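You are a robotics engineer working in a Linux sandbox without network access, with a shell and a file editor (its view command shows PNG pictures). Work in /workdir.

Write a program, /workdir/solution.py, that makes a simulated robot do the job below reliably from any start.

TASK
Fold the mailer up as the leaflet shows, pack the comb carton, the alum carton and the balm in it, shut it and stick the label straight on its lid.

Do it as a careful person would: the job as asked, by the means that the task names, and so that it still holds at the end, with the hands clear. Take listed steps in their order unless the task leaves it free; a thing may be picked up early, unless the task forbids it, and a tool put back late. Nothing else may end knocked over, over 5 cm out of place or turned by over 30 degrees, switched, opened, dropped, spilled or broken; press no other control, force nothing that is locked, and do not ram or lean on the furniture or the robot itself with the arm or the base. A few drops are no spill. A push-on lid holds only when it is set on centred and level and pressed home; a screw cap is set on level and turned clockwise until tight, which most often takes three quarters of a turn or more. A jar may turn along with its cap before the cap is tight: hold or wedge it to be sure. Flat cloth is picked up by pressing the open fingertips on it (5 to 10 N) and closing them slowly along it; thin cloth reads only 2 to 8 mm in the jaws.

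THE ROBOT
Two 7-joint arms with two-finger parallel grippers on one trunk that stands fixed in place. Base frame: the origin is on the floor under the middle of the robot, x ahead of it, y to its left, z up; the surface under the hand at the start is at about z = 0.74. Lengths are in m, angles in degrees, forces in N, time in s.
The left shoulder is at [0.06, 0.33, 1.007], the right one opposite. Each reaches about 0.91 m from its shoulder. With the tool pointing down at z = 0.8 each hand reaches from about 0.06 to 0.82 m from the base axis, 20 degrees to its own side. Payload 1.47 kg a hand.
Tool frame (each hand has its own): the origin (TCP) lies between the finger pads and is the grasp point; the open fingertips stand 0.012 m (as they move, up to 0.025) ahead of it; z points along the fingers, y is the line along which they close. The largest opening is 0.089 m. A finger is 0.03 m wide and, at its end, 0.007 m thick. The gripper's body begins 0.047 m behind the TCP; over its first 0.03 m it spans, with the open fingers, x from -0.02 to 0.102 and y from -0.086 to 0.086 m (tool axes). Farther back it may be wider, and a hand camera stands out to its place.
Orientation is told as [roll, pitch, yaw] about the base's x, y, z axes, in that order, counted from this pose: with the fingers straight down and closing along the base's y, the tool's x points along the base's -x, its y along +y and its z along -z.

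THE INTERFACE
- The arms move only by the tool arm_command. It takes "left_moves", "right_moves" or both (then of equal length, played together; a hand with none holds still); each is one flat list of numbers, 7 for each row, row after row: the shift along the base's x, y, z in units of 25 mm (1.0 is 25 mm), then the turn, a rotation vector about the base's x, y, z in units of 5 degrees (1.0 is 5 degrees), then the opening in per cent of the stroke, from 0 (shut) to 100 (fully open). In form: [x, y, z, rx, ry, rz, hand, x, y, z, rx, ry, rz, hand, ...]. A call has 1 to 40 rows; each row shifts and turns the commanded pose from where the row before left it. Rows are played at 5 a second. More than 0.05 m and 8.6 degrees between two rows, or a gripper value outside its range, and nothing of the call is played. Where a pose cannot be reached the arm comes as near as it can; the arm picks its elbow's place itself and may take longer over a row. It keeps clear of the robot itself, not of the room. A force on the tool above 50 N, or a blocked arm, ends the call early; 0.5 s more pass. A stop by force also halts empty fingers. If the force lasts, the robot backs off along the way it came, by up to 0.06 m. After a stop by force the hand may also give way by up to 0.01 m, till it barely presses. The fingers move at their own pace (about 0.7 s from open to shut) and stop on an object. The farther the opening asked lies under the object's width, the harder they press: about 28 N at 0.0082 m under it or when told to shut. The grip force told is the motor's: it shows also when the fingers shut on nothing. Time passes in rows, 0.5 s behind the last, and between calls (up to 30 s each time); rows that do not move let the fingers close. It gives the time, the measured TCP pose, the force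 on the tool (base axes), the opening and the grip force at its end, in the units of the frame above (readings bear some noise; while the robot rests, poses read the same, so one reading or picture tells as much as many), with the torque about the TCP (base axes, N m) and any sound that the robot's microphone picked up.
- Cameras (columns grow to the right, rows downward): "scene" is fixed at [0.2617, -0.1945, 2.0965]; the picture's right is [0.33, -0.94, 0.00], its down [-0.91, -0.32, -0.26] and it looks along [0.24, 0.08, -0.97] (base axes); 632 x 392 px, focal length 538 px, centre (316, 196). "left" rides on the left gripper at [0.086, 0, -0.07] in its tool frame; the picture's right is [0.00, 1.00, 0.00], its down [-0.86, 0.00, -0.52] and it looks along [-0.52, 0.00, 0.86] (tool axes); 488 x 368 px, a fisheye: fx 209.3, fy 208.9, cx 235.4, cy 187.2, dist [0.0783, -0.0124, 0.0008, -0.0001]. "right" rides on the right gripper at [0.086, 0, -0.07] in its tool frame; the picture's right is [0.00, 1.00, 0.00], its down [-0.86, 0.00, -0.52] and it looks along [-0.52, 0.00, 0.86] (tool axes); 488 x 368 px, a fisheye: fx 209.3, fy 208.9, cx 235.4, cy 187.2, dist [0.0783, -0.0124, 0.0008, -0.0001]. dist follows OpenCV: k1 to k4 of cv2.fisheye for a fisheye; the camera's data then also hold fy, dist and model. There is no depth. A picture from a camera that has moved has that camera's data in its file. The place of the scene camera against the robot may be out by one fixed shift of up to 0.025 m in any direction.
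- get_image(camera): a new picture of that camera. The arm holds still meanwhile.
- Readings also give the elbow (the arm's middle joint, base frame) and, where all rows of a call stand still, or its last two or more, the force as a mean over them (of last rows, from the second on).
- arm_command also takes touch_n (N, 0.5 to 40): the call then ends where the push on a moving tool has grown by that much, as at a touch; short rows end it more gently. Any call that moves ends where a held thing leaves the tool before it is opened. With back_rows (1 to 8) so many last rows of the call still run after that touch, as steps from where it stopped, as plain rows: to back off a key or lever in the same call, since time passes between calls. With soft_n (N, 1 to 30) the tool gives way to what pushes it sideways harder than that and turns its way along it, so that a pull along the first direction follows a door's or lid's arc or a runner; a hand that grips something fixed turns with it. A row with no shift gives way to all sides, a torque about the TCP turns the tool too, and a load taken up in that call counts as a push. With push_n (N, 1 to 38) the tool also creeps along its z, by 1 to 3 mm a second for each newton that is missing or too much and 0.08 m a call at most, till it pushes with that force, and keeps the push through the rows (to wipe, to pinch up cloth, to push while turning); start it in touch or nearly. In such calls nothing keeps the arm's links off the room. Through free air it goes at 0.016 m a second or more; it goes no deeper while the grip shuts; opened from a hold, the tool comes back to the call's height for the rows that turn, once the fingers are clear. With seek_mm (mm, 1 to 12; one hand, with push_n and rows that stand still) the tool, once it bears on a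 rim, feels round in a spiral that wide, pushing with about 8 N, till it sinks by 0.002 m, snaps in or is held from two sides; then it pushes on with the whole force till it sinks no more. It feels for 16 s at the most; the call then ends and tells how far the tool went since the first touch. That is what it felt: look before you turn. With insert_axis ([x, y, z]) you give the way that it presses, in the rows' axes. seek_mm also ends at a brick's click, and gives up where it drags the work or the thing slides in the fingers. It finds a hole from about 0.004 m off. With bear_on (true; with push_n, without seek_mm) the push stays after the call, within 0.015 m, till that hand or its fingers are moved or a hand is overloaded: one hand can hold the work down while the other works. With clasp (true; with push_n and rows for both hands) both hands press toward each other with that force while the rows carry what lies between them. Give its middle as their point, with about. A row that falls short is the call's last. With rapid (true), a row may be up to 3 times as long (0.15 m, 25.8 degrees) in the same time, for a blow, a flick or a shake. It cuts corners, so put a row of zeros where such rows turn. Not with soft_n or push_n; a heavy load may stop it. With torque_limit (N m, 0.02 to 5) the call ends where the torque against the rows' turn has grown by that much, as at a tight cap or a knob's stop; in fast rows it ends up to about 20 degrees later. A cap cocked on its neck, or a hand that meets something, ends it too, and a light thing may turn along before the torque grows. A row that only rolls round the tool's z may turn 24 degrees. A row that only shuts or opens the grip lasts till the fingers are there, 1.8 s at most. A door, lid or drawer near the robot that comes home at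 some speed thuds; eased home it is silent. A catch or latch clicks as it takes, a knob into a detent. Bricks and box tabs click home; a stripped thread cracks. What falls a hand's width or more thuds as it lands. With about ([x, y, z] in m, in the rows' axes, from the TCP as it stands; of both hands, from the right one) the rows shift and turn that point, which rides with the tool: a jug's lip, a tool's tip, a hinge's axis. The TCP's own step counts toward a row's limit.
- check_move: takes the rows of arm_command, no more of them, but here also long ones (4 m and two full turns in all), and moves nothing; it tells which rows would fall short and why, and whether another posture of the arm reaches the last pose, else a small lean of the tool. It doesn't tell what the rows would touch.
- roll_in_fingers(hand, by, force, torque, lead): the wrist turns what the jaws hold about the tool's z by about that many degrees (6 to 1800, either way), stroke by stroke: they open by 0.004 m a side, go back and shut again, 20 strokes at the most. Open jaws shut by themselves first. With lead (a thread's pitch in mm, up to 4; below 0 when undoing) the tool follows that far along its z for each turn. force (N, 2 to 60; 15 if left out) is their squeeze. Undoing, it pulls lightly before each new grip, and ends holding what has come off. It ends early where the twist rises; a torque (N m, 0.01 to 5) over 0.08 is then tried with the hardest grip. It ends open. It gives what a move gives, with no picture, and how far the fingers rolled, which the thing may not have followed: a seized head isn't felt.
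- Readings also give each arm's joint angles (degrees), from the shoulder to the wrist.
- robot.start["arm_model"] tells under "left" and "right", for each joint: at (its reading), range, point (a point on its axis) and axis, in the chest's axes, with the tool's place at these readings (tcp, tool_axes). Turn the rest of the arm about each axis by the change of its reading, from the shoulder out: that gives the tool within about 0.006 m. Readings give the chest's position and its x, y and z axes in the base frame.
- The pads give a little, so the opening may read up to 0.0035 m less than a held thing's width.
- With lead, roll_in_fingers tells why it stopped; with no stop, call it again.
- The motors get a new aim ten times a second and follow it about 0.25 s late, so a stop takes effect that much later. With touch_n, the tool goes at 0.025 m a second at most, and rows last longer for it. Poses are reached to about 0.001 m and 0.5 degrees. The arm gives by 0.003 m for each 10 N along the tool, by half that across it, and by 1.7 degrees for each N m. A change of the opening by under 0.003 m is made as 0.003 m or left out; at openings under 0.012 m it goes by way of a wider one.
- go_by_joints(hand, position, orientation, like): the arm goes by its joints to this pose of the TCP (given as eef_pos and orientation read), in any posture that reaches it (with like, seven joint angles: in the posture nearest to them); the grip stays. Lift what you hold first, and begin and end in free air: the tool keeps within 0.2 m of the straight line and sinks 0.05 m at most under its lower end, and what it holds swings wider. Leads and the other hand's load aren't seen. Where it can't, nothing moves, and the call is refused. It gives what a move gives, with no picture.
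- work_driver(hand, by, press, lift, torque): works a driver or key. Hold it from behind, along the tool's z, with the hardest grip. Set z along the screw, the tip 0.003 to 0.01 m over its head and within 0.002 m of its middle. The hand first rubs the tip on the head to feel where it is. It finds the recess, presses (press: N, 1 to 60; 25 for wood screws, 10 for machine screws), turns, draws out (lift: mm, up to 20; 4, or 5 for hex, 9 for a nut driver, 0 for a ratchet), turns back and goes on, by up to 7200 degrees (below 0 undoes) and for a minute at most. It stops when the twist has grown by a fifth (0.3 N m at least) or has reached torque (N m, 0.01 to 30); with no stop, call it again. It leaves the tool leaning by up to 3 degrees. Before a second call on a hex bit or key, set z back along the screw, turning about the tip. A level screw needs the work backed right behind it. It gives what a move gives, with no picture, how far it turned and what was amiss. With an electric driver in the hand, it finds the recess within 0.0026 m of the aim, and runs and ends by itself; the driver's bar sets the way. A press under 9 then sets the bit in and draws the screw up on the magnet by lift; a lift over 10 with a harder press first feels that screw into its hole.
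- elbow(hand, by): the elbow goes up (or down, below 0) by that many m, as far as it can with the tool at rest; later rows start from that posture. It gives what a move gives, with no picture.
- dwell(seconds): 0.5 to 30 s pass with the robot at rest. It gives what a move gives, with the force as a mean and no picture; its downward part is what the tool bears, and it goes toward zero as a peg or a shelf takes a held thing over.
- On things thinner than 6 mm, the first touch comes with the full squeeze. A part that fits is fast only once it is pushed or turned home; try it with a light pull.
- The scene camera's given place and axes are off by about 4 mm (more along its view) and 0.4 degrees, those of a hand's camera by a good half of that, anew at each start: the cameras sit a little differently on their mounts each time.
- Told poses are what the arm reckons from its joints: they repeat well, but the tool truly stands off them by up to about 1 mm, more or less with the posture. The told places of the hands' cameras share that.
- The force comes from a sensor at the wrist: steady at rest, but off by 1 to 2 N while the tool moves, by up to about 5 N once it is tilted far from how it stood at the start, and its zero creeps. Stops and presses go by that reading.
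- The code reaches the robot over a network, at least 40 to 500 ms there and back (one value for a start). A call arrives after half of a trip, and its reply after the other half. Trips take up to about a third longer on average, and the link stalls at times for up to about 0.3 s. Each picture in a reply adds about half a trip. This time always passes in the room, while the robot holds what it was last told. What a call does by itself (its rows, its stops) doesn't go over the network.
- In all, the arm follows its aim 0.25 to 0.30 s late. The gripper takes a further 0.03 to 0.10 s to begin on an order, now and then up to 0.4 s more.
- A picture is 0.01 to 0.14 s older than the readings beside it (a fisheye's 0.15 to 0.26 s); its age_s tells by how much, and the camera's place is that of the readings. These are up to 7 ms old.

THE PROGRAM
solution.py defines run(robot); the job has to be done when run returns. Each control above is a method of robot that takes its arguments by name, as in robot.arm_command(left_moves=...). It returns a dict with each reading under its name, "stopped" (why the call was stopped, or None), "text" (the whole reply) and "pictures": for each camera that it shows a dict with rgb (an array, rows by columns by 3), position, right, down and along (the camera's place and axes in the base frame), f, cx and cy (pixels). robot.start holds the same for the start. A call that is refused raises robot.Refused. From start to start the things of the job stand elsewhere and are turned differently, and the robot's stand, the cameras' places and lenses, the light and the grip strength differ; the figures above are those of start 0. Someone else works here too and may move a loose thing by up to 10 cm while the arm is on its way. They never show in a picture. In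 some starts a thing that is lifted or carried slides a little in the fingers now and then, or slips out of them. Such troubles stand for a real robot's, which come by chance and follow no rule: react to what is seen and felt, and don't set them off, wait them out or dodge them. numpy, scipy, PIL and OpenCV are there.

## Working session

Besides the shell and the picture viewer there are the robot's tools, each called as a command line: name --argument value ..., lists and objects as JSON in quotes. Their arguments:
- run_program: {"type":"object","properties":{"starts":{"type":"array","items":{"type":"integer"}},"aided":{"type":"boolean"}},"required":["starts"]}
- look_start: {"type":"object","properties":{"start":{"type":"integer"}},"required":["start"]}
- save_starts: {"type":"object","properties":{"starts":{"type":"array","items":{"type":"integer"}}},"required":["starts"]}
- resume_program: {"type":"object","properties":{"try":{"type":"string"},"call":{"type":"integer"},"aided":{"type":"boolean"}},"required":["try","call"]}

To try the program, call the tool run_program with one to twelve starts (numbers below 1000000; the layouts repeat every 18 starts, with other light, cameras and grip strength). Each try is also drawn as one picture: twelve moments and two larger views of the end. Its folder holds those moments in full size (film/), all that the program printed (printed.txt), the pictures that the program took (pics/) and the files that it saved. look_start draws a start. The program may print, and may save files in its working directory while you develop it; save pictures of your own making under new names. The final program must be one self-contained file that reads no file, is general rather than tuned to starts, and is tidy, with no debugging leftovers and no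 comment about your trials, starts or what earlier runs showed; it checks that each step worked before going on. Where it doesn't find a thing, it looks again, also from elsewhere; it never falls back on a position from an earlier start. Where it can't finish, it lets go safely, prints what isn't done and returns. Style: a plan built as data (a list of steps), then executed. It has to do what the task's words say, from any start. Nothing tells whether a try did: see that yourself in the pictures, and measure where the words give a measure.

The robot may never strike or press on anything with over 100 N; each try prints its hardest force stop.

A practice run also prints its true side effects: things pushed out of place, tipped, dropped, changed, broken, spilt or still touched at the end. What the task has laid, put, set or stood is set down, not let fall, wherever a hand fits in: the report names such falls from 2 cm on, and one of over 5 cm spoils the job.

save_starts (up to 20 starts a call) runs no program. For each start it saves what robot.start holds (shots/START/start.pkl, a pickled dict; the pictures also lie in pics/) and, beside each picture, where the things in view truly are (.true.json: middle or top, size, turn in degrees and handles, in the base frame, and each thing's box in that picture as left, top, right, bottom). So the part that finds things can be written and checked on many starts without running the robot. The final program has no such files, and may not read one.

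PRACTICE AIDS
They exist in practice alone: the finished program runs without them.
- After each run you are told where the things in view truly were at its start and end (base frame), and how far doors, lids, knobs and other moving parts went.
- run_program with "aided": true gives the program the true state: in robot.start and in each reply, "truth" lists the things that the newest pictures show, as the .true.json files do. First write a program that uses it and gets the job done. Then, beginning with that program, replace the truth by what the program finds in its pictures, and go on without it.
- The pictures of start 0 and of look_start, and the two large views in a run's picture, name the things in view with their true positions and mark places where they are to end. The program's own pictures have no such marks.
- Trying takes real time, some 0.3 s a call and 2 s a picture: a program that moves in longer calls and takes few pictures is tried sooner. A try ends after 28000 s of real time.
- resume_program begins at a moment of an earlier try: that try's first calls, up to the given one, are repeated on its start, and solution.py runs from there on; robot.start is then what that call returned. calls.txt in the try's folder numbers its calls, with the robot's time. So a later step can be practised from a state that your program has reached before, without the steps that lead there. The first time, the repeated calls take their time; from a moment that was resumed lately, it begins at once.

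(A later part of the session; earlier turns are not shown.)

```bash
cd /workdir/dev; cat src/p7*.py
```

```text
# ---------------------------------------------------------------- folding the tray
#
# Card springs back by almost half of its fold, so each panel is bent well past upright.

def trace(job, hand, pose_at, angles, **options):
    """Take a hand through the poses, given in the mailer's frame, for these fold angles."""
    box = job.box
    hand.go(*(box(pose_at(angle)) for angle in angles), **options)


def start_back_wall(job):
    """Bend the lid up a little by the friction of a pad against the cut edge of its wing."""
    hand, crease = job.hands[RIGHT], Crease((0, FLOOR_V, CARD / 2), Y)
    spot, out = np.array([90, 180.6, 0]), heading(70.3)
    R = leaning(5, out, np.cross(out, Z))    # the other finger stays above the card
    pad = (0, 35 * np.sign(R[:, 1] @ out), 0)
    beside = tips_at(spot + 8 * out + 2 * Z, R, 70, pad)
    if job.mailer.get("back", 0) > 9:
        return
    job.press_down(LEFT, -25, -2, 0, 25)
    job.fly(RIGHT, job.box(beside.plus(45 * Z)))
    job.look()
    box, angles = job.box, (0, 10, 25, 42, 60)
    hand.go(box(beside))
    hand.push(6, -Z)
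    for _ in range(4):
        hand.push(10, box.R @ -out)
        if hand.force @ box.R @ out > 7.5 and (box.local(hand.tips(pad)) - spot) @ out < 2:
            break
    for a, b in zip(angles, angles[1:]):
        rise = box.R @ (crease.swing(b, spot) - crease.swing(a, spot))
        hand.push(5, box.R @ rot(crease.axis, (a + b) / 2) @ -out, hand.aim.plus(rise), step=4)
    hand.ease_off(box.R @ (35 * out - 5 * Z))
    hand.shift(30 * Z)
    job.look("back")
    need(job.mailer["back"] > 9, "the back wall stayed flat")


def fold_back_wall(job):
    """Raise the lid by its flap, then push near its foot, so that its own crease is spared."""
    hand, crease = job.hands[RIGHT], Crease((0, FLOOR_V, CARD / 2), Y)

    def behind_lid(angle):
        R = rot(X, -ramp(angle, (36, 0), (60, 46), (108, 0))) @ leaning(38, X, Y)
        spot = crease.at(angle, ramp(angle, (60, 168), (76, 88)), ramp(angle, (0, 30), (40, 26), (58, 1.5)))
        return tips_at(spot + ramp(angle, (60, 50), (76, 22)) * X, R, 0,
                       (-15, ramp(angle, (95, -7), (115, 7)), 0))

    first = np.clip(job.mailer["back"] - 6, 14, 30)
    job.fly(RIGHT, job.box(behind_lid(first).plus(42 * X)))
    if job.mailer["back"] < 32:
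        if job.hands[LEFT].holds is None:
            job.press_down(LEFT, -25, -2, 0, 25)
        trace(job, hand, behind_lid, [*span(first, 60), 60, *span(60, 76), 76, 76, *span(76, 30, 10)])
        job.expect({"back": 37})
    job.press_down(LEFT, -190, 0, 64, 28)
    job.look()
    trace(job, hand, behind_lid, [*span(30, 143), 143])
    trace(job, hand, behind_lid, span(143, 55, 10))
    hand.shift(job.box.R @ (65, 0, 20))
    job.expect({"back": 64})
    job.stand_off(RIGHT)
    job.look("back")
    need(job.mailer["back"] > 55, "the back wall sprang back")


def start_front_wall(job):
    """Tip the mailer back by its lid, get a finger under the front wall and scoop that up."""
    hand, holder = job.hands[RIGHT], job.hands[LEFT]
    front, back = Crease((32, -FLOOR_V, CARD / 2), -Y), Crease((-30, FLOOR_V, CARD / 2), Y)

    def scooping(spot, w=26):
        return tips_at(spot, leaning(ramp(spot[2], (30, 45), (55, 32)), -Y, X), w, (0, w / 2, 0))

    def on_lid(angle):
        R = leaning(12, -X, -X)
        return tips_at(back.at(angle, 185, -CARD / 2), R, 0, leading_corner(R, 0, -back.inward(angle)))

    if job.mailer.get("front", 0) > 30:
        return
    job.stand_off(*SIDES)
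    job.look("back", "front")
    upright = job.mailer["back"]
    job.fly(RIGHT, job.box(scooping((32, -124, 7), 50)))
    job.fly(LEFT, job.box(on_lid(upright + 8)))
    trace(job, holder, on_lid, span(upright + 8, upright - 12, 2))
    hand.go(job.box(scooping((32, -88, 7), 50)), step=8)
    trace(job, holder, on_lid, span(upright - 12, upright + 8, 2))
    job.press_down(LEFT, -35, 8, 0, 25, look=False)
    job.expect({"front": 15})
    job.look("front")
    need(job.mailer["front"] > 8, "the finger did not get under the front wall")
    trace(job, hand, lambda angle: scooping(front.at(angle, ramp(angle, (20, 47), (60, 57)))),
          [*span(15, 95, 10), 95, *span(95, 60, 15)])
    hand.shift(job.box.R @ (0, -65, 0))
    job.expect({"front": 42})
    job.stand_off(RIGHT)
    job.look("front")
    need(job.mailer["front"] > 30, "the front wall stayed flat")


def fold_front_wall(job):
    hand, crease = job.hands[RIGHT], Crease((32, -FLOOR_V, CARD / 2), -Y)

    def shoving(angle):
        lean = ramp(angle, (30, 52), (45, 50), (90, 22), (140, 8))
        R = tool((-0.1, -sin(lean), cos(lean)), -X)
        return tips_at(crease.at(angle, 57.5), R, 0, leading_corner(R, 0, crease.inward(angle)))

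    job.press_down(LEFT, -168, 0, 64, 27)
    job.fly(RIGHT, job.box(shoving(30).plus((0, -30, 10))))
    job.look()
    trace(job, hand, shoving, [*span(30, 155), 155, *span(155, 70, 10)])
    hand.shift(job.box.R @ (0, -15, 70))
    job.expect({"front": 72})
    job.stand_off(RIGHT)
    job.look("front")
    need(job.mailer["front"] > 62, "the front wall sprang back")


def sweep_ear(job, s, ear, behind_ear, away, last):
    """Turn an ear in with the flat of the shut fingers, coming from its outer face."""
    hand = job.hands[s]
    job.fly(s, job.box(behind_ear(-25).plus((s * 54, away, 50))))
    job.look()
    hand.go(job.box(behind_ear(-25).plus((s * 4, away, 0))))
    trace(job, hand, behind_ear, [*span(-25, last, 10), last, *span(last, last / 2, 15)])
    hand.shift(job.box.R @ (s * 40, 0, 60))
    job.expect({ear: 82})
    job.look(ear)
    need(job.mailer[ear] > 58, "the ear sprang back")


def fold_back_ear(job, s):
    wall = Crease((s * 80, FLOOR_V, CARD / 2), Y)

    def behind_ear(angle):
        lean = ramp(angle, (0, job.mailer["back"] - 2), (30, 63))
        height = ramp(angle, (-20, 34), (30, 26), (90, 17), (140, 16), (170, 17))
        crease = Crease(wall.at(lean, height, 0), s * X, wall.inward(lean))
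        return blade(slanted(s, 38, ramp(angle, (40, 0), (90, 12)), -s * X),
                     crease.at(angle, ramp(angle, (90, 29), (150, 25))), crease.inward(angle))

    job.stand_off(s)
    job.press_down(-s, -s * 35, 6, 36, 20)    # the spread knuckles keep both walls from following
    job.look("back", "front")
    sweep_ear(job, s, ("back ear", s), behind_ear, 10, 160)


def behind_front_ear(s, angle):
    crease = Crease((s * 80, -FLOOR_V, 27), s * X, Y)
    return blade(slanted(s, 35, 0, -s * X), crease.at(angle, 29), crease.inward(angle))


def fold_front_ear(job, s):
    job.grip_front_wall(-s, 52)
    sweep_ear(job, s, ("front ear", s), lambda angle: behind_front_ear(s, angle), -10, 172)


def nudge_front_ear(job, s):
    """Push a front ear in once more: one that is stuck outward would keep the side from rising."""
    hand = job.hands[s]
    job.fly(s, job.box(behind_front_ear(s, 35).plus((s * 40, 0, 50))))
    trace(job, hand, lambda angle: behind_front_ear(s, angle),
          [*span(35, 125, 10), 125, *span(125, 50, 15)])
    hand.shift(job.box.R @ (s * 40, 0, 60))
    job.stand_off(s)
    tr('nudged')


def rolling(s, angle, reach=100):
    """The hand's pose while the inner wall points at this angle: 0 flat, 90 up, 270 home."""
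    lean = ramp(angle, (120, 40), (180, 20), (215, 10), (240, 0))
    R = rot(Y, s * lean) @ tool((0, -ramp(angle, (60, 0), (140, 0.2)), 1), Y)
    outer = np.sign(R[0, 1]) * s
    if angle <= 90:
        slack = max(0, 35 * np.tan(np.radians(40 - angle)))
        spot = Crease((s * 83.2, -15, CARD / 2), s * X).at(angle, reach, CARD / 2 + slack)
        return tips_at(spot, R, 0, (0, -7 * outer, 0))
    spot = Crease((s * 79.7, -15, 67), s * X).at(angle, ramp(angle, (90, 34.5), (150, 47)), 5)
    w = ramp(angle, (90, 0), (140, 48))
    if angle >= 180:
        w = (ramp(angle, (225, 84.7), (245, 88)) - s * spot[0]) / cos(lean)
    spot += Z * ramp(angle, (245, 0), (262, 5))
    spot -= R[:, 2] * ramp(angle, (60, 0), (140, 3))
    return tips_at(spot, R, w, (0, -outer * (w / 2 + ramp(angle, (150, 7), (170, 0))), 0))


def raise_side(job, s):
    """Get a finger under the end of a side, while the other hand tilts the mailer, and raise it."""
    hand, holder = job.hands[s], job.hands[-s]
    pivot, tilt, first = (85, 22, 52) if job.mailer.get(("outer", -s), 0) > 45 else (218, 11, 35)
    edge, R, level = Crease((-s * pivot, 0, 0), s * X), rolling(s, 0).R, holder.aim
    slopes = np.cumsum([job.mailer.get((panel, s), 0) for panel in SIDE_PANELS])
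    length, rise = np.array([cos(slopes), sin(slopes)]) @ (65, 7, 63.8)
    end, reach = edge.swing(tilt, np.array([s * (83.2 + length), -15, rise])), np.hypot(length, rise) - 35.8

    def under(out, up):
        return job.box(tips_at(end + (s * out, 0, up), R, 0, (0, -7 * s * np.sign(R[0, 1]), 0)))

    job.fly(s, under(40, 10))
    holder.carries = level
    trace(job, holder, lambda angle: edge.carry(angle, job.box.relative(level)), span(0, tilt))
    hand.go(under(20, -40), under(-12, -42))
    tr('tilted', round((hand.force - holder.force) @ job.box.R @ X * s, 1))
    if (hand.force - holder.force) @ job.box.R @ X * s > 4.4:
        hand.go(under(20, -40))
        raise Trouble("the finger met the edge of the side")
    holder.carries = None
    job.rig.move({hand: [job.box(rolling(s, first, reach))], holder: [level]}, step=8)
    tr('raised')
    for a, b in ((first, 140), (140, 185)):
        trace(job, hand, lambda angle: rolling(s, angle, reach), [*span(a, b, 8), b])
        tr('rolled', b)


def catch_side(job, s):
    """Take a side that has sprung back half way between the fingers, and raise it."""
    hand, crease = job.hands[s], Crease((s * 83.2, 0, CARD / 2), s * X)
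    first = job.mailer["outer", s] - 96
    pose = job.box(crease.carry(first, rolling(s, 175)))
    job.fly(s, pose.plus(-50 * pose.R[:, 2]))
    trace(job, hand, lambda angle: crease.carry(angle, rolling(s, 175)), span(first, 0))


def seat_tab(job, s):
    """Pinch a rolled side wall together and push it down, until its tab clicks into the floor."""
    hand = job.hands[s]
    for _ in range(4):    # the tab drags on the floor; rising fingers help it along
        hand.grip(0)
        hand.shift(4 * Z, step=1)
        pinched = hand.pose.w
        tr('pinched', pinched)
        if pinched < 12:
            break
        hand.grip(pinched + 4)
        hand.shift(-9 * Z, step=3)
    for _ in range(9 if 8 < pinched < 12 else 0):
        if job.rig.clicks == job.clicks[s] and hand.force[2] < 32:
            hand.shift(-3 * Z, step=1.5)
    tr('pushed')
    hand.go(*[hand.pose.opened(30)] * 2, hand.pose.opened(30).plus(60 * Z))
    need(8 < pinched < 12, "the side wall did not roll together")
    hand.go(*(job.box(tips_at((s * 80, -10, z), tool((0, -0.1, 1), Y))) for z in (85, 85, 70)))
    hand.bear(12)
    hand.shift(40 * Z)


def roll_side(job, s):
    """Raise a side wall over the ears, roll its inner half down and lock its tab."""
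    hand = job.hands[s]
    if job.rig.clicks == job.clicks.setdefault(s, job.rig.clicks):
        job.stand_off(s)
        job.grip_front_wall(-s, 38 if job.mailer.get(("outer", -s), 0) > 45 else 52)
        if job.mailer.get(("outer", s), 0) > 28:
            catch_side(job, s)
        else:
            nudge_front_ear(job, s)
            raise_side(job, s)
        for a, b, step in ((185, 245, 8), (245, 268, 3)):
            trace(job, hand, lambda angle: rolling(s, angle), [*span(a, b, step), b])
        seat_tab(job, s)
    need(job.rig.clicks > job.clicks[s], "the tab did not click home")
    job.expect({**side_folds(s, 89.5, 86, 94), ("front ear", s): 89, ("back ear", s): 89, "front": 90})
    job.stand_off(s)
    job.look()


def stand_back_wall(job):
    hand, crease = job.hands[RIGHT], Crease((50, FLOOR_V, CARD / 2), Y)

    def behind_lid(angle):
        spot = crease.at(angle, 170, CARD / 2 + 25 * cos(angle))
        return tips_at(spot, slanted(RIGHT, 38, 0, Y), 0, (-15, 0, 0))

    job.stand_off(RIGHT)
    job.grip_front_wall(LEFT, 38)
    first = job.mailer["back"] - 6
    job.fly(RIGHT, job.box(behind_lid(first).plus(70 * X)))
    trace(job, hand, behind_lid, [*span(first, 96), 96, *span(96, 70)])
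    hand.shift(job.box.R @ (90, 0, 0))
    job.expect({"back": 90})
    job.stand_off(*SIDES)
    job.look("back")
    need(job.mailer["back"] > 85, "the back wall sprang back")
```

View /workdir/runs/077_start82/film.png

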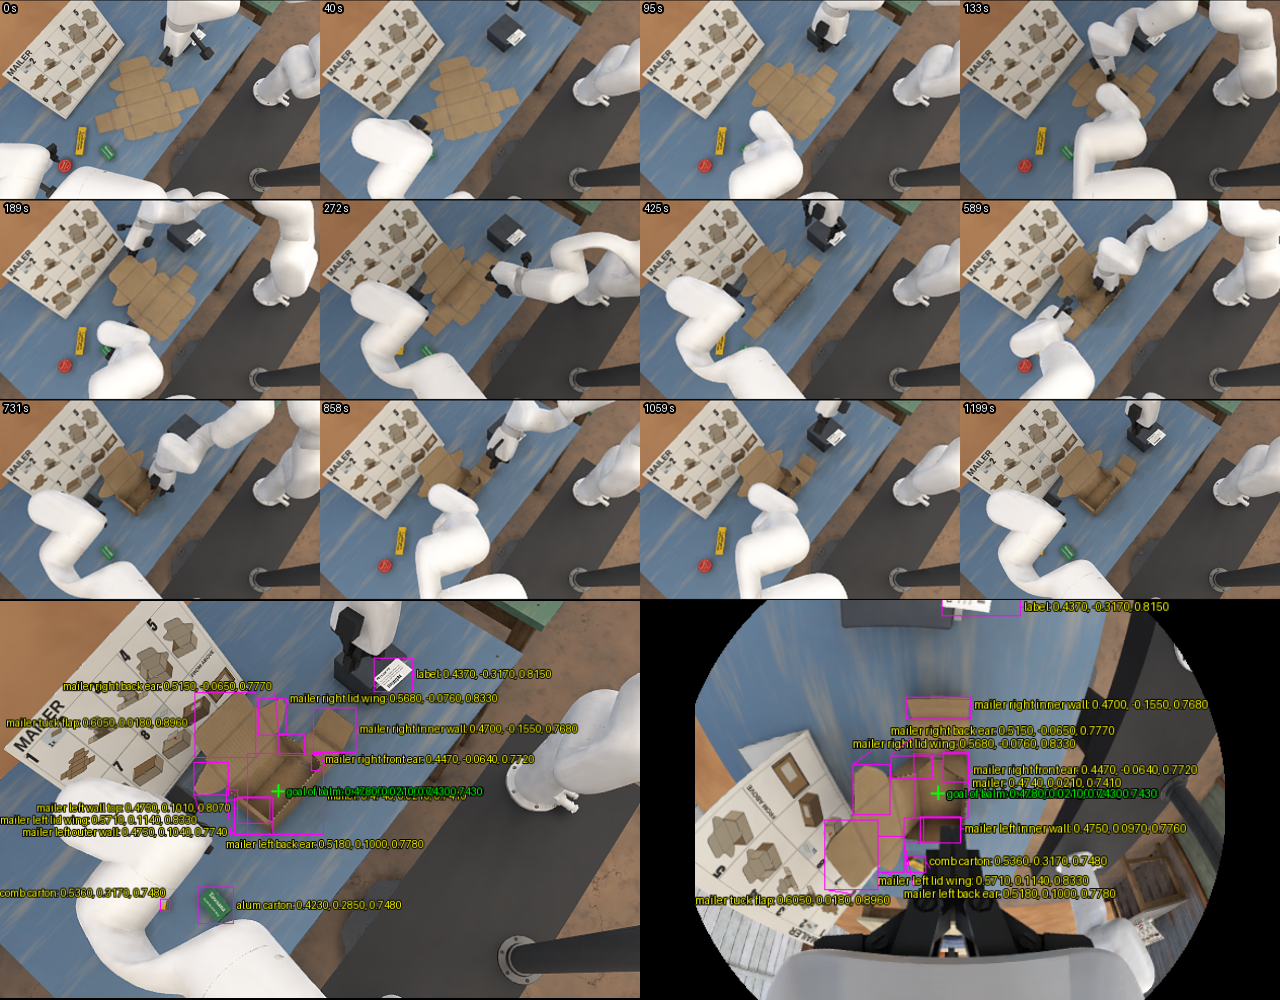

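```bash
cd /workdir; for n in 82 84; do echo == $n; awk '{printf "%s:%s:%s ", $1, $2, substr($4,1,1)}' runs/077_start$n/calls.txt | cut -d' ' -f330-500; echo; done; head -3 runs/077_start82/calls.txt; cat dev/src/pz_plan.py; cat dev/mk; ls dev
```

```text
== 82
330:594.7:a 331:596.2:a 332:597.5:a 333:599.2:a 334:601.0:g 335:602.7:a 336:604.1:d 337:604.5:g 338:605.1:g 339:609.2:a 340:610.9:a 341:616.8:a 342:618.0:a 343:619.2:a 344:621.0:a 345:622.1:a 346:623.5:d 347:623.9:g 348:624.5:g 349:626.7:a 350:628.6:g 351:630.6:a 352:632.0:d 353:632.4:g 354:633.1:g 355:635.1:a 356:641.9:a 357:643.3:a 358:644.6:d 359:645.0:g 360:645.6:g 361:649.4:a 362:654.9:g 363:656.0:a 364:661.5:g 365:663.4:a 366:668.4:a 367:669.7:a 368:671.5:a 369:676.8:g 370:677.9:a 371:681.6:g 372:683.4:a 373:685.2:a 374:686.7:a 375:688.7:a 376:692.9:a 377:696.0:a 378:699.5:a 379:703.0:a 380:704.9:a 381:706.6:a 382:707.9:a 383:709.3:a 384:710.6:a 385:712.0:a 386:713.3:a 387:715.0:a 388:716.5:a 389:717.6:a 390:718.7:a 391:719.8:a 392:720.9:a 393:722.6:a 394:725.3:g 395:726.4:a 396:727.8:d 397:728.2:g 398:728.9:g 399:731.4:a 400:732.9:a 401:734.6:a 402:736.5:g 403:737.6:a 404:740.1:g 405:742.6:a 406:744.0:d 407:744.4:g 408:745.0:g 409:748.8:a 410:749.9:a 411:751.5:a 412:752.7:a 413:753.9:a 414:755.0:a 415:756.4:d 416:756.8:g 417:757.5:g 418:763.6:g 419:766.4:a 420:771.4:a 421:772.8:a 422:774.5:a 423:779.8:g 424:780.9:a 425:784.6:g 426:786.3:a 427:788.5:a 428:790.1:a 429:792.9:a 430:796.7:a 431:799.2:a 432:802.2:a 433:805.1:a 434:806.5:a 435:808.2:a 436:810.0:a 437:811.5:a 438:813.2:a 439:814.7:a 440:816.7:a 441:818.7:g 442:820.3:a 443:821.9:a 444:824.4:g 445:826.1:a 446:827.5:d 447:827.9:g 448:828.5:g 449:832.7:g 450:835.2:a 451:836.6:d 452:837.0:g 453:837.7:g 454:842.4:a 455:844.0:a 456:845.3:a 457:847.2:a 458:848.6:d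 459:849.0:g 460:849.6:g 461:855.7:g 462:857.8:a 463:862.7:a 464:864.8:a 465:866.6:a 466:871.7:g 467:872.9:a 468:876.6:g 469:878.1:a 470:880.3:a 471:881.9:a 472:883.8:a 473:887.6:a 474:890.1:a 475:893.1:a 476:896.0:a 477:897.3:a 478:899.0:a 479:900.7:a 480:902.1:a 481:903.4:a 482:904.9:a 483:906.6:a 484:909.3:g 485:911.7:a 486:913.3:a 487:915.8:g 488:917.4:a 489:918.7:d 490:919.1:g 491:919.7:g 492:923.9:g 493:926.4:a 494:927.8:d 495:928.1:g 496:928.7:g 497:932.8:a 498:934.5:a 499:936.0:a 500:937.3:a

== 84
330:464.0:a 331:465.1:d 332:465.1:g 333:465.3:g 334:468.8:a 335:470.0:a 336:471.4:a 337:472.9:g 338:473.7:a 339:475.1:a 340:480.5:g 341:481.9:a 342:482.9:d 343:483.0:g 344:483.1:g 345:484.7:a 346:485.7:a 347:486.5:a 348:487.3:a 349:488.1:a 350:488.9:a 351:489.7:a 352:490.5:a 353:491.6:d 354:491.6:g 355:491.8:g 356:500.9:g 357:502.5:a 358:503.6:d 359:503.6:g 360:503.8:g 361:505.3:a 362:511.5:a 363:512.5:a 364:513.6:d 365:513.6:g 366:513.8:g 367:517.1:a 368:518.3:a 369:519.3:a 370:520.7:a 371:522.1:g 372:523.5:a 373:524.6:d 374:524.7:g 375:524.8:g 376:528.3:a 377:529.6:a 378:535.3:a 379:536.1:a 380:536.9:a 381:537.7:a 382:538.5:a 383:539.6:d 384:539.6:g 385:539.8:g 386:541.6:a 387:543.2:g 388:545.0:a 389:546.0:d 390:546.1:g 391:546.2:g 392:547.6:a 393:554.1:a 394:555.1:a 395:556.2:d 396:556.2:g 397:556.4:g 398:559.9:a 399:564.8:g 400:565.6:a 401:570.6:g 402:572.4:a 403:577.0:a 404:578.0:a 405:579.5:a 406:584.5:g 407:585.3:a 408:588.7:g 409:590.1:a 410:591.5:a 411:592.7:a 412:594.3:a 413:598.1:a 414:600.3:a 415:603.0:a 416:606.1:a 417:607.0:a 418:608.5:a 419:609.5:a 420:610.5:a 421:611.5:a 422:612.5:a 423:613.5:a 424:614.9:a 425:616.1:a 426:617.0:a 427:617.8:a 428:618.6:a 429:619.4:a 430:620.8:a 431:623.3:g 432:624.1:a 433:625.1:d 434:625.2:g 435:625.3:g 436:627.2:a 437:628.4:a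 438:629.8:a 439:632.1:g 440:634.2:a 441:636.0:g 442:637.4:a 443:638.5:d 444:638.5:g 445:638.6:g 446:642.4:a 447:643.2:a 448:644.2:a 449:645.0:a 450:646.1:d 451:646.2:g 452:646.3:g 453:651.9:g 454:653.5:a 455:658.1:a 456:659.1:a 457:660.6:a 458:665.6:g 459:666.4:a 460:669.9:g 461:671.3:a 462:673.1:a 463:674.4:a 464:676.0:a 465:679.4:a 466:681.6:a 467:684.2:a 468:686.9:a 469:688.1:a 470:689.5:a 471:690.9:a 472:691.9:a 473:693.3:a 474:694.3:a 475:695.8:a 476:698.1:g 477:700.1:a 478:701.3:a 479:703.5:g 480:704.9:a 481:705.9:d 482:706.0:g 483:706.1:g 484:708.7:g 485:710.3:a 486:711.3:d 487:711.4:g 488:711.5:g 489:715.8:a 490:717.1:a 491:718.1:a 492:719.1:a 493:719.9:a 494:721.0:d 495:721.0:g 496:721.2:g 497:726.8:g 498:728.4:a 499:733.1:a 500:734.1:a

1 4.1 s go_by_joints
2 6.2 s arm_command
3 10.3 s go_by_joints
# ---------------------------------------------------------------- the plan

class Step(NamedTuple):
    aim: str
    action: Callable
    arguments: tuple = ()
    panels: tuple = ()    # those whose fold has to be looked at anew if the step fails


PLAN = [
    Step("find the mailer, the goods and the label", survey),
    Step("lay the mailer square to the robot", bring_to, (FOR_BACK_WALL,)),
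    Step("start the back wall's crease", start_back_wall, (), ("back",)),
    Step("fold the back wall up", fold_back_wall, (), ("back",)),
    Step("make room for the front wall", bring_to, (FOR_FRONT_WALL,)),
    Step("start the front wall's crease", start_front_wall, (), ("back", "front")),
    Step("fold the front wall up", fold_front_wall, (), ("front",)),
    Step("make room for the sides", bring_to, (FOR_THE_REST,)),
    Step("turn the right back ear in", fold_back_ear, (RIGHT,), (("back ear", RIGHT),)),
    Step("turn the right front ear in", fold_front_ear, (RIGHT,), (("front ear", RIGHT),)),
    Step("turn the left back ear in", fold_back_ear, (LEFT,), (("back ear", LEFT),)),
    Step("turn the left front ear in", fold_front_ear, (LEFT,), (("front ear", LEFT),)),
    Step("roll and lock the left side", roll_side, (LEFT,), (("outer", LEFT),)),
    Step("roll and lock the right side", roll_side, (RIGHT,), (("outer", RIGHT),)),
    Step("stand the back wall upright", stand_back_wall, (), ("back",)),
    Step("pack the comb carton", pack, (COMB,)),
    Step("pack the alum carton", pack, (ALUM,)),
    Step("pack the balm", pack, (BALM,)),
    Step("crease the tuck flap", crease_flap, (), ("flap",)),
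    Step("turn the left wing in", crease_wing, (LEFT,)),
    Step("turn the right wing in", crease_wing, (RIGHT,)),
    Step("shut the lid", shut_lid, (), ("lid", "flap")),
    Step("lay the label on the lid", lay_label),
    Step("press the label down", press_label),
]
ATTEMPTS = 5


def put_back(job):
    """Set a good that is still in the fingers down where it was taken."""
    hand = job.hands[LEFT]
    if hand.carries and hand.pose.w > 10:
        job.fly(LEFT, hand.carries.plus(40 * Z))
        set_down(hand, hand.carries)
    if not hand.holds:
        hand.carries = None


def leave_label(job):
    """Let go of a label that is still in the fingers, close above the lid."""
    hand = job.hands[RIGHT]
    if hand.carries:
        job.fly(RIGHT, hand.carries)
        hand.carries = None
        hand.shift(-48 * Z, step=5)
        hand.grip(8)


def get_clear(job, panels=()):
    """Let go of everything, lift both hands and look, as far as all that can be done."""
    with suppress(Trouble):
        put_back(job)
    for hand in job.hands.values():
        with suppress(Trouble):
            if not hand.holds and hand.tips()[2] < TABLE + 200:
                hand.withdraw(60)
    if job.mailer:
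        for side in SIDES:
            with suppress(Trouble):
                job.stand_off(side)
        with suppress(Trouble):
            job.look(*panels)


def carry_out(job, step):
    for _ in range(ATTEMPTS):
        try:
            step.action(job, *step.arguments)
            return True
        except Trouble as trouble:
            print(f"Trying to {step.aim}: {trouble}.")
            get_clear(job, step.panels)
    return False


def run(robot):
    job = Job(robot)
    for index, step in enumerate(PLAN):
        if not carry_out(job, step):
            with suppress(Trouble):
                leave_label(job)
            get_clear(job)
            print("Not done: " + "; ".join(left.aim for left in PLAN[index:]) + ".")
            return
    print("The mailer is folded, packed, shut and labelled.")
#!/usr/bin/env python
"""mk final | mk [run=NNN,MMM first=i,j] [last=j,k] [tries=n] [verb=1]"""
import sys,glob,pickle,zlib,base64,py_compile
src=''.join(open(f).read() for f in sorted(glob.glob('/workdir/dev/src/p*.py')))
if sys.argv[1:]==['final']:
    import re; src=re.sub(r'(?m)^ *(tr|pk)\(.*\n','',src).rstrip()+'\n'
else:
    o=dict(a.split('=') for a in sys.argv[1:]); R=[]
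    if 'run' in o:
        runs=o['run'].split(',')
        for r,first,last in zip(runs,o['first'].split(','),o['last'].split(',') if 'last' in o else ['None']*len(runs)):
            d=glob.glob(f'/workdir/runs/{r}*')[0]; n,S=pickle.load(open(glob.glob(d+'/**/dev.pkl',recursive=True)[0],'rb'))['states'][int(first)]
            R.append((n,int(first),eval(last),[S['hands'][s]['aim'][0].tolist() for s in (-1,1)],base64.b64encode(zlib.compress(pickle.dumps(S))).decode()))
            print('resume',d.split('/')[-1],n)
    src+=f'\nRESUMES={R!r}\nOFFSET=0; FIRST=0; LAST={None if R else o.get("last")}; VERB={o.get("verb",0)}; STATE=None\n'+(f'ATTEMPTS={o["tries"]}\n' if 'tries' in o else '')+open('/workdir/dev/wrap.py').read()
    if 'exp' in o: src+='\n'+open('/workdir/dev/'+o['exp']).read()
open('/workdir/solution.py','w').write(src); py_compile.compile('/workdir/solution.py',doraise=True)
brief
cam.py
chk.py
dv.py
ed.py
geo.py
last
lib.py
mk
mock.py
old
pics
py
s
sheet
src
st1.py
st2.py
st3.py
st4.py
st5.py
st6.py
st7.py
wrap.py
```

```bash
cd /workdir/dev; cat src/p5_job.py; grep -n "def side_folds" -B3 -A8 src/*.py
```

```text
# ---------------------------------------------------------------- the workplace

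SQUARE = -90.0    # the mailer's yaw when its front wall faces the robot
SIDE_PANELS = ("outer", "top", "inner")


def side_folds(s, *angles):
    return {(panel, s): angle for panel, angle in zip(SIDE_PANELS, angles)}


def rests(name):
    """The folds at which a panel may have come to rest."""
    if "outer" in name:    # a side lies flat or kinked, has sprung back or is locked
        shapes = (0, 0, 0), (0, 15, 0), (0, 30, 0), (0, 45, 0), (50, 45, 60), (90, 86, 94)
        return [side_folds(name[1], *shape) for shape in shapes]
    return [{name: angle} for angle in range(-25, 91, 5)]


class Job:
    """The hands, the cameras and all that has been seen so far."""

    def __init__(self, robot):
        self.rig = Rig(robot)
        self.hands = dict(zip(SIDES, self.rig.hands))
        self.cameras = {hand.name: Camera(robot.start["pictures"][hand.name]["rgb"])
                        for hand in self.hands.values()}
        self.mailer = {}      # its state, as last seen
        self.folds = {}       # the angles that its creased panels are expected at
        self.room = None
        self.goods = {}       # the frame of each good that is not packed yet
        self.feeder = None    # the frame of the label on its feeder
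        self.lifted = set()   # the names of the things that have been on their way to the box
        self.clicks = {}      # how many had been heard when the work on each side began
        self.views = []

    @property
    def place(self):
        return np.array([self.mailer[name] for name in ("x", "y", "yaw")])

    @property
    def box(self):
        return Frame(*self.place)

    def photograph(self, *sides):
        self.rig.call("dwell", seconds=0.5)
        self.views = []
        for side in sides or SIDES:
            name = self.hands[side].name
            self.rig.call("get_image", camera=name)
            self.views.append(View(self.rig.reply["pictures"][name], self.cameras[name]))
        return self.views

    def expect(self, folds):
        self.folds.update(folds)
        self.mailer.update(folds)

    def look(self, *unsure):
        """Find the mailer's place and folds anew; the unsure panels may be at any angle."""
        views, choices = self.photograph(), [rests(name) for name in unsure]
        unsure = [name for choice in choices for name in choice[0]]
        slack = {"x": 4, "y": 4, "yaw": 2, "lid": 2, **dict.fromkeys([*self.folds, *unsure], 4)}

        def merit(state):
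            confirmed, denied = agreement(MAILER, state, views)
            surprises = [abs(state.get(name, 0) - expected.get(name, 0)) for name in unsure]
            return confirmed - 2 * denied - np.minimum(surprises, 24).sum() / 3

        for radius, turn, step in ((0, 0, 0), (24, 8, 3), (120, 30, 8), (240, 180, 14)):
            expected = {**self.mailer, **self.folds}
            guesses = [search(MAILER, expected, views, radius, turn, step) if radius else expected]
            for choice in choices:
                guesses.append(max(({**guesses[-1], **rest} for rest in choice), key=merit))
            state = max((fit(MAILER, guess, views, slack) for guess in guesses), key=merit)
            confirmed, denied = agreement(MAILER, state, views)
            if confirmed > 30 + 4 * denied:
                self.mailer = state
                self.folds.update({name: state[name] for name in unsure})
                return
        raise Trouble("the mailer does not look as expected")

    def sight_goods(self):
        """Note where the latest pictures show the goods, and tell which ones they show."""
        seen = {good: find_good(good, self.views, self.room) for good in self.goods}
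        seen = {good: frame for good, frame in seen.items() if frame}
        self.goods.update(seen)
        return seen

    def fly(self, side, pose):
        """Take a hand over everything on the table to a pose given in the base frame."""
        top = MAILER.points(self.mailer)[:, 2].max() - TABLE
        self.let_go(side)
        self.hands[side].fly(pose, max(top, FEEDER_TOP) + 75)

    def stand_off(self, *sides, away=190):
        """Lift hands clear of the mailer, to where their cameras see it."""
        for s in sides:
            spot = (max(self.mailer["x"] - 20, 400), self.mailer["y"] - away * s, TABLE + 250)
            pose = tips_at(spot, leaning(15, -s * Y, -s * Y))
            if self.hands[s].strayed_from(pose):
                self.fly(s, pose)

    def let_go(self, side):
        hand = self.hands[side]
        if hand.holds == "grip":
            level, hand.carries = hand.carries, None
            if level:    # a tilted mailer is set down first
                hand.go(level, step=8)
            hand.grip(40)
            self.expect({"front": 90 if self.folds.get(("outer", LEFT), 0) > 70 else 74})
        elif hand.holds == "astride":
            hand.grip(FULL_OPENING)
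        elif hand.holds:
            hand.shift((hand.pose.p[2] - hand.aim.p[2] + 35 - fingers_ahead(hand.aim.w)) * Z)
            hand.grip(0)
        if hand.holds:
            hand.holds = None
            hand.withdraw(80)

    def press_down(self, s, u, v, w, force, look=True):
        """Pin the mailer to the table with the fingertips of hand s."""
        hand, R = self.hands[s], leaning(12, s * X, s * X)

        def above(z, opening=0):
            return self.box(tips_at((u, v, CARD + z), R, opening, (15, 0, 0)))

        self.fly(s, above(85))
        if look:
            self.look()
        hand.go(above(85), above(9))
        hand.go(above(6, w), above(1.5, w))
        hand.holds = "floor"
        hand.bear(force)

    def grip_front_wall(self, s, u):
        """Hold the mailer by its front wall with hand s, its floor lightly on the table."""
        hand = self.hands[s]
        if hand.holds == "grip":
            return

        def at(v, z, w):
            return self.box(tips_at((s * u, v - FLOOR_V, z), leaning(15, s * X, s * X), w))

        self.fly(s, at(-6, 85, 44))
        self.look("front")
        hand.go(at(-6, 75, 44), at(-6, 30, 44))
        hand.go(at(0, 30, 14))
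        hand.holds = "grip"
        hand.grip(0)
        need(1 < hand.pose.w < 5, "the fingers missed the front wall")
        hand.bear(4)
        self.expect({"front": 90})
        self.look()

    def press_wall(self, s, wall):
        """Pin the box to the table by the top edge of its "front" wall or of its "side" wall s."""
        hand = self.hands[s]
        spot, out, lean, w, force = {
            "side": ((s * 84.7, -20, WALL_TOP), s * X, 18, 16, 18),
            "front": ((0, -FLOOR_V - CARD / 2, WALL_TOP), -Y, 16, 40, 25)}[wall]
        if hand.holds == wall:
            return

        def above(z, aside=0):
            return self.box(tips_at(spot + z * Z + aside * out, leaning(lean, out, out), w, (-6, 0, 0)))

        self.fly(s, above(50, 30))
        self.look()
        hand.go(above(12), above(2))
        hand.holds = wall
        hand.bear(force)
        self.look()
src/p5_job.py-4-SIDE_PANELS = ("outer", "top", "inner")
src/p5_job.py-5-
src/p5_job.py-6-
src/p5_job.py:7:def side_folds(s, *angles):
src/p5_job.py-8-    return {(panel, s): angle for panel, angle in zip(SIDE_PANELS, angles)}
src/p5_job.py-9-
src/p5_job.py-10-
src/p5_job.py-11-def rests(name):
src/p5_job.py-12-    """The folds at which a panel may have come to rest."""
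src/p5_job.py-13-    if "outer" in name:    # a side lies flat or kinked, has sprung back or is locked
src/p5_job.py-14-        shapes = (0, 0, 0), (0, 15, 0), (0, 30, 0), (0, 45, 0), (50, 45, 60), (90, 86, 94)
src/p5_job.py-15-        return [side_folds(name[1], *shape) for shape in shapes]
```

```bash
cd /workdir/dev; cat wrap.py; grep -n "class Camera" -A28 src/p2*.py; grep -n "class Rig" -A22 src/p4*.py; grep -n '"front ear"\|front ear' src/p1*.py | head
```

```text
# ======== dev wrapper
import pickle as _pk, base64 as _b64, traceback as _tb, time as _time, sys as _sys
_LOG=open('log.txt','w')
def log(*a): _LOG.write(' '.join(map(str,a))+'\n'); _LOG.flush()
print=lambda *a:log('PRINT',*a)
def _r(v,n=0): return str(np.round(np.asarray(v,float),n).tolist() if n else np.round(np.asarray(v,float)).astype(int).tolist()).replace(' ','')
_N={'front':('fw','mailer front wall'),'back':('bw','mailer back wall'),'lid':('l','mailer lid'),'flap':('tf','mailer tuck flap')}
for _s,_w in ((-1,'left'),(1,'right')):
    for _k,_a,_n in (('front ear','fe','front ear'),('back ear','be','back ear'),('wing','lw','lid wing'),('outer','ow','outer wall'),('top','wt','wall top'),('inner','iw','inner wall')): _N[_k,_s]=(_w[0]+_a,f'mailer {_w} {_n}')
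class _Spy:
    def __init__(s,r,n): s._r=r; s.n=n; s.T={}; s.at={}; s.Refused=r.Refused; s.start=r.start; s.take(r.start); s.last=r.start
    def take(s,r):
        for t in r.get('truth',[]): s.T[t['name']]=t; s.at[t['name']]=s.n
    def __getattr__(s,k):
        f=getattr(s._r,k)
        def g(**kw):
            try: r=f(**kw)
            except s.Refused as e: log('   refused',s.n,k,kw.get('hand'),str(e)[:130]); raise
            s.n+=1; s.take(r); s.last={**s.last,**r}
            if VERB>1 and k=='arm_command': log('   ',s.n,*[f"{h.name[0]}{_r(JOB.box.local(h.tips()),1)}F{_r(JOB.box.R.T@h.force)}" for h in [setattr(JOB.rig,'reply',{**JOB.rig.reply,**r})][:0]+list(JOB.hands.values())],{a:b for a,b in kw.items() if a in('push_n','touch_n')} or '','M' if 'now the measured' in r['text'] else '')
            if r.get('heard'): log('   heard',r['heard'],'at',s.n)
            if r.get('stopped'): log('   stop',s.n,r['stopped'][:90])
            return r
        return g
def _say(job):
    r=SPY.last
    for h in job.hands.values(): log('    ',h.name[0],_r(h.pose.p),_r(r[h.name+'_orientation']),'F',_r(h.force),'w',round(h.pose.w,1),'q',_r(r[h.name+'_joint angles']))
    log('    ',[l[:230] for l in r['text'].split('\n') if l.strip() and not l.startswith(('left_','right_','time','chest','left j','right j','stopped'))])
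def _cmp(job,tag='',full=False,est=None):
    m=SPY.T.get('mailer'); e=est or job.mailer
    if not m: return log(' ',SPY.n,tag,_r([e['x'],e['y'],e['yaw']]))
    d=np.array([e['x']-m['centre'][0]*1000,e['y']-m['centre'][1]*1000,wrap(e['yaw']-m['yaw'])]); o=[]
    for k,(a,n) in _N.items():
        if n in SPY.T and SPY.at[n]>=SPY.n-2:
            t=SPY.T[n]['now']
            if abs(t-e.get(k,0))>(4 if k in('front','back','lid') else 10) or abs(t-_SH.get(k,0))>(6 if not full else 2): o.append(f"{a}={t:.0f}/{e.get(k,0):.0f}"); _SH[k]=t
    if o or full or np.abs(d[:2]).max()>1.6 or abs(d[2])>1.1 or m['tilt']>1: log(' ',SPY.n,tag,_r([e['x'],e['y'],e['yaw']]),'err',_r(d,1),*o,*([f"tilt{m['tilt']}"] if m['tilt']>1 else []))
    _ERR.append(np.abs(d))
_SH={}; _ERR=[]
def _dump(job):
    d={k:v for k,v in job.__dict__.items() if k in('mailer','folds','cameras','room','feeder')}; d['lifted']=set(job.lifted)
    d=dict(d,cameras={k:c.__dict__ for k,c in job.cameras.items()},room=job.room and {k:((v.clip(-254,254)/2).round().astype(np.int8)) for k,v in job.room.__dict__.items() if k!='grid'},feeder=job.feeder and job.feeder.__dict__,
           goods={g.name:f and f.__dict__ for g,f in job.goods.items()},hands={s:dict(holds=h.holds,carries=h.carries and tuple(h.carries),zero=h.zero,aim=tuple(h.aim)) for s,h in job.hands.items()})
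    return _pk.loads(_pk.dumps(d))
def _new(c,d): o=c.__new__(c); o.__dict__.update(d); return o
def _load(job,d):
    d=dict(d); H=d.pop('hands'); G=d.pop('goods'); job.__dict__.update(d)
    job.cameras={k:_new(Camera,v) for k,v in d['cameras'].items()}; job.room=_new(Room,{**{k:v.astype(float)*(2 if v.dtype==np.int8 else 1) for k,v in d['room'].items()},'grid':Grid(550,0,450,750,4)}); job.feeder=d['feeder'] and _new(Frame,d['feeder'])
    job.goods={g:G[g.name] and _new(Frame,G[g.name]) for g in GOODS if g.name in G}
    job.lifted=set(d.get('lifted',()))
    for g in GOODS:
        if g.name in d.get('packed',()): job.goods.pop(g)
    for s,h in job.hands.items(): h.__dict__.update(H[s]); h.aim=Pose(*h.aim); h.carries=h.carries and Pose(*h.carries)
_look=Job.look
def _look2(job,*a,**k):
    before=dict(mailer=dict(job.mailer),folds=dict(job.folds),args=a,cameras={k:c.__dict__ for k,c in job.cameras.items()})
    try: return _look(job,*a,**k)
    finally:
        _LOOKS.append(dict(before,n=SPY.n,after=dict(job.mailer),T={k:v for k,v in SPY.T.items() if SPY.at[k]>=SPY.n-1},eyes=[v.told_eye for v in job.views]))
        c,d=agreement(MAILER,job.mailer,job.views); _cmp(job,f'look {c}/{d}',c<60 or d>c/8)
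Job.look=_look2; _LOOKS=[]
_need=need
def need(c,m):
    if not c: log('  NEED',SPY.n,m,'<',*[f'{f.name}:{(f.line or "")[:0]}{f.lineno}' for f in _tb.extract_stack()[-5:-1]]); _say(JOB)
    _need(c,m)
def _trace(name,after):
    f=globals()[name]
    def g(*a,**k): r=f(*a,**k); after(r,*a); return r
    globals()[name]=g
def _ferr(f,n,k):
    t=SPY.T.get(n)
    return None if f is None else _r([*(f.origin[:2]-np.array(t['centre'][:2])*1000),(f.yaw-t['yaw']+k/2)%k-k/2]) if t else _r([*f.origin[:2],f.yaw])
_trace('find_good',lambda r,g,*a:log('  found',g.name[:4],_ferr(r,g.name,180 if g!=BALM else 1)) if VERB else 0)
_trace('find_feeder',lambda r,*a:log('  found label',_ferr(r,'label',360)))
_trace('set_aside',lambda r,job,g,a:log('  aside',g.name,_r(job.goods[g].origin[:2])))
_trace('steer',lambda r,job,s,c,route:log('  steer',s,c,'to',_r(route[-1]),'via',_r(route[len(route)//3]),'got',_r([job.mailer[k] for k in('x','y','yaw')])))
def tr(tag,*extra): _cmp(JOB,tag+' '+' '.join(map(str,extra))+' '+' '.join(h.name[0].upper()+_r(JOB.box.R.T@h.force) for h in JOB.hands.values() if np.linalg.norm(h.force)>2.5),True)
def pk(tag,*extra):
    if not SPY.T: return
    for c in ('scene','left','right'):
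        SPY.get_image(camera=c)
        if all(SPY.at.get(k,0)>SPY.n-3 for k in ('mailer','mailer back wall','mailer lid','mailer tuck flap')+(('label',) if 'label' in JOB.lifted else ())): break
    m=SPY.T['mailer']; B=Frame(m['centre'][0]*1000,m['centre'][1]*1000,m['yaw']); o=[]
    for k in ('back','lid','flap')+((('wing',-1),('wing',1)) if JOB.folds.get('flap') else ())+((('top',-1),('inner',-1),('top',1),('inner',1))+('front',('outer',-1),('outer',1)) if 'click' in tag else ()):
        a,n=_N[k]
        if SPY.at.get(n,0)>SPY.n-3 and 'label' not in JOB.lifted: o.append(f"{a}={SPY.T[n]['now']:.0f}")
    if 'label' in JOB.lifted: t=SPY.T['label']; o.append(f"lab{_r(B.local(np.array(t['centre'])*1000))} {wrap(t['yaw']-m['yaw'])} tilt{t['tilt']}")
    log('  ',SPY.n,'PK',tag,*extra,*o,'off',_r([*JOB.box.local(B.origin)[:2],wrap(B.yaw-JOB.box.yaw)]),*([f"tilt{m['tilt']}"] if m['tilt']>1 else []),*(h.name[0].upper()+_r(JOB.box.R.T@h.force,1) for h in JOB.hands.values() if np.linalg.norm(h.force)>1.5))
def run(robot):
    global SPY,JOB,OFFSET,FIRST,LAST,STATE
    if RESUMES: OFFSET,FIRST,LAST,_,STATE=min(RESUMES,key=lambda r:np.abs(np.array(r[3])-1000*np.array([robot.start[h+'_eef_pos'] for h in('left','right')])).sum())
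    SPY=_Spy(robot,OFFSET); states={}; T0=_time.time()
    if STATE:
        import zlib
        job=JOB=Job.__new__(Job); job.rig=Rig(SPY); job.hands=dict(zip(SIDES,job.rig.hands)); job.views=[]; _load(job,_pk.loads(zlib.decompress(_b64.b64decode(STATE))))
    else: job=JOB=Job(SPY)
    try:
        for i,step in list(enumerate(PLAN))[FIRST:LAST]:
            states[i]=(SPY.n,_dump(job)); n0=SPY.n
            if VERB: log('==',i,step.aim,'@',SPY.n)
            ok=carry_out(job,step); _cmp(job,f'<{i} {step.action.__name__} @{n0}',True)
            if i==0: log('  mounts',*[_r(c.mount,2) for c in job.cameras.values()],'stations',*[_r(best_place(job.room,s)[:2]) for s in STATIONS])
            if not ok: log('FAILED',i,step.aim); break
        else: states[i+1]=(SPY.n,_dump(job)); log('END',SPY.n,'t',round(SPY.last['time']),'max err',_r(np.max(_ERR,0),1) if _ERR else '')
    except Exception: log(_tb.format_exc()[-900:])
    log('wall',_time.strftime('%H:%M',_time.gmtime(T0)),_time.strftime('%H:%M',_time.gmtime()),'cpu',round(_time.process_time()))
    _pk.dump(dict(states=states,looks=_LOOKS),open('dev.pkl','wb'))
6:class Camera:
7-    """What is learned about a camera: its colour gains and how it sits on its mount."""
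8-
9-    def __init__(self, rgb):
10-        pixels = cv2.blur(rgb, (5, 5))[::3, ::3].reshape(-1, 3).astype(float)
11-        pixels = pixels[pixels.sum(1) > 200]
12-        warmth = (pixels[:, 0] - pixels[:, 2]) / pixels.sum(1)
13-        table = np.median(pixels[warmth < np.percentile(warmth, 5) + 0.04], axis=0)
14-        self.gains = (TABLE_COLOUR / table).astype(np.float32)
15-        self.mount = np.zeros(6)    # shift and turn, in the camera's own axes
16-
17-
18-class View:
19-    """One picture and the geometry of the hand camera that took it."""
20-
21-    def __init__(self, picture, camera):
22-        self.camera = camera
23-        self.told_eye = 1000 * np.array(picture["position"])
24-        self.axes = np.array([picture[name] for name in ("right", "down", "along")])
25-        self.f = np.array([picture["f"], picture["fy"]])
26-        self.centre = np.array([picture["cx"], picture["cy"]])
27-        self.fisheye = picture["dist"]
28-        rgb = cv2.GaussianBlur(picture["rgb"] * camera.gains, (0, 0), 0.6)
29-        r, g, b = (rgb / (rgb.sum(2, keepdims=True) + 15)).transpose(2, 0, 1)
30-        table = (b - r > 0.08) & (g - r > 0.04)
31-        self.rgb = rgb * (TABLE_COLOUR[1] / np.median(rgb[table, 1]) if table.any() else 1)
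32-        streaks = (b - r > 0.008) & (abs(self.rgb[..., 1] - 138) < 25)
33-        self.images = {name: image.astype(np.float32) for name, image in {
34-            "card": (r - b) / 0.12,                     # +1 on card, -1 on the table
62:class Rig:
63-    """The robot's two arms, and the latest of each of its readings."""
64-
65-    def __init__(self, robot):
66-        self.robot, self.reply = robot, robot.start
67-        self.hands = [Hand(self, side) for side in SIDES]
68-        self.clicks = 0    # how many have been heard
69-
70-    def call(self, control, **arguments):
71-        try:
72-            reply = getattr(self.robot, control)(**arguments)
73-        except self.robot.Refused as refusal:
74-            raise Trouble(f"{control} was refused: {refusal}") from refusal
75-        self.reply = {**self.reply, **reply}
76-        self.clicks += "click" in str(reply.get("heard"))
77-
78-    def move(self, paths, step=40.0, turn=8.0, **options):
79-        """Take each hand through its list of poses in straight rows, and see that they arrive."""
80-        waypoints = [[hand.aim for hand in paths]]
81-        for goals in zip(*paths.values()):
82-            legs = [(aim, goal, between(aim, goal)) for aim, goal in zip(waypoints[-1], goals)]
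83-            count = max(1, *(int(np.ceil(max(np.linalg.norm(shift) / step,
84-                                             np.linalg.norm(spin) / turn)))
29:                ("front ear", [(u, -v) for u, v in ear], "front", 80),
```

```bash
cd /workdir/dev; cat src/p1_shapes.py | sed -n 1,200p | grep -n -i -B2 -A3 "ear" | head -70; grep -n "def blade" -A10 src/p0*.py; grep -n "def slanted" -A8 src/*.py; grep -h "right front ear" ../runs/0[67]*/log.txt | head -3; ls ../runs | tail -40 | tr '\n' ' '
```

```text
16-        return [(u0, -v0), (u1, -v1), (u1, v1), (u0, v0)]
17-
18:    ear = [(80, 47), (116, 47), (118.5, 50), (118.5, 92), (95, 107), (80, 107)]
19-    wing = [(72.2, 112), (90, 115), (103, 122), (116, 133), (128, 148), (128, 167), (72.2, 187)]
20-    panels = {
21-        "floor": Panel(across([(83.2, -FLOOR_V), (83.2, FLOOR_V)])),
--
27-    for s in SIDES:
28-        for name, outline, parent, crease in (
29:                ("front ear", [(u, -v) for u, v in ear], "front", 80),
30:                ("back ear", ear, "back", 80),
31-                ("wing", wing, "lid", 72.2),
32-                ("outer", strip(83.2, 45, 148.2, 45), "floor", 83.2),
33-                ("top", strip(148.2, 41.5, 155.2, 41.5), ("outer", s), 148.2),
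174:def blade(R, point, normal):
175-    """The pose in which the shut fingers just touch a plane from behind."""
176-    corners = np.array([[x, y, z] for x in (-15, 15)
177-                        for y, z in ((-7, 0), (7, 0), (-13, -11), (13, -11))])
178-    return tips_at(point - normal * (corners @ R.T @ normal).max(), R)
179-
180-
src/p0_geometry.py:154:def slanted(side, outward, frontward, camera):
src/p0_geometry.py-155-    """A tool whose wrist lies out to one side of the mailer and toward its front."""
src/p0_geometry.py-156-    return turned([frontward, side * outward, 0]) @ tool(Z, camera)
src/p0_geometry.py-157-
src/p0_geometry.py-158-
src/p0_geometry.py-159-def fingers_ahead(w):
src/p0_geometry.py-160-    """How far the fingertips stand ahead of the tool centre point at this opening."""
src/p0_geometry.py-161-    return np.sqrt(55 ** 2 - (w / 2 - 9) ** 2) - 29.9
src/p0_geometry.py-162-
071_start57 071_start58 071_start59 071_start60 071_start61 071_start62 071_start64 071_start65 071_start67 072_start68 072_start69 072_start70 072_start71 072_start72 072_start73 072_start74 072_start75 072_start76 072_start77 072_start78 072_start79 073_start71 074_start71 075_start71 075_start76 076_start62 076_start71 076_start76 077_start80 077_start81 077_start82 077_start83 077_start84 077_start85 077_start86 077_start87 077_start88 077_start89 077_start90 077_start91 
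```

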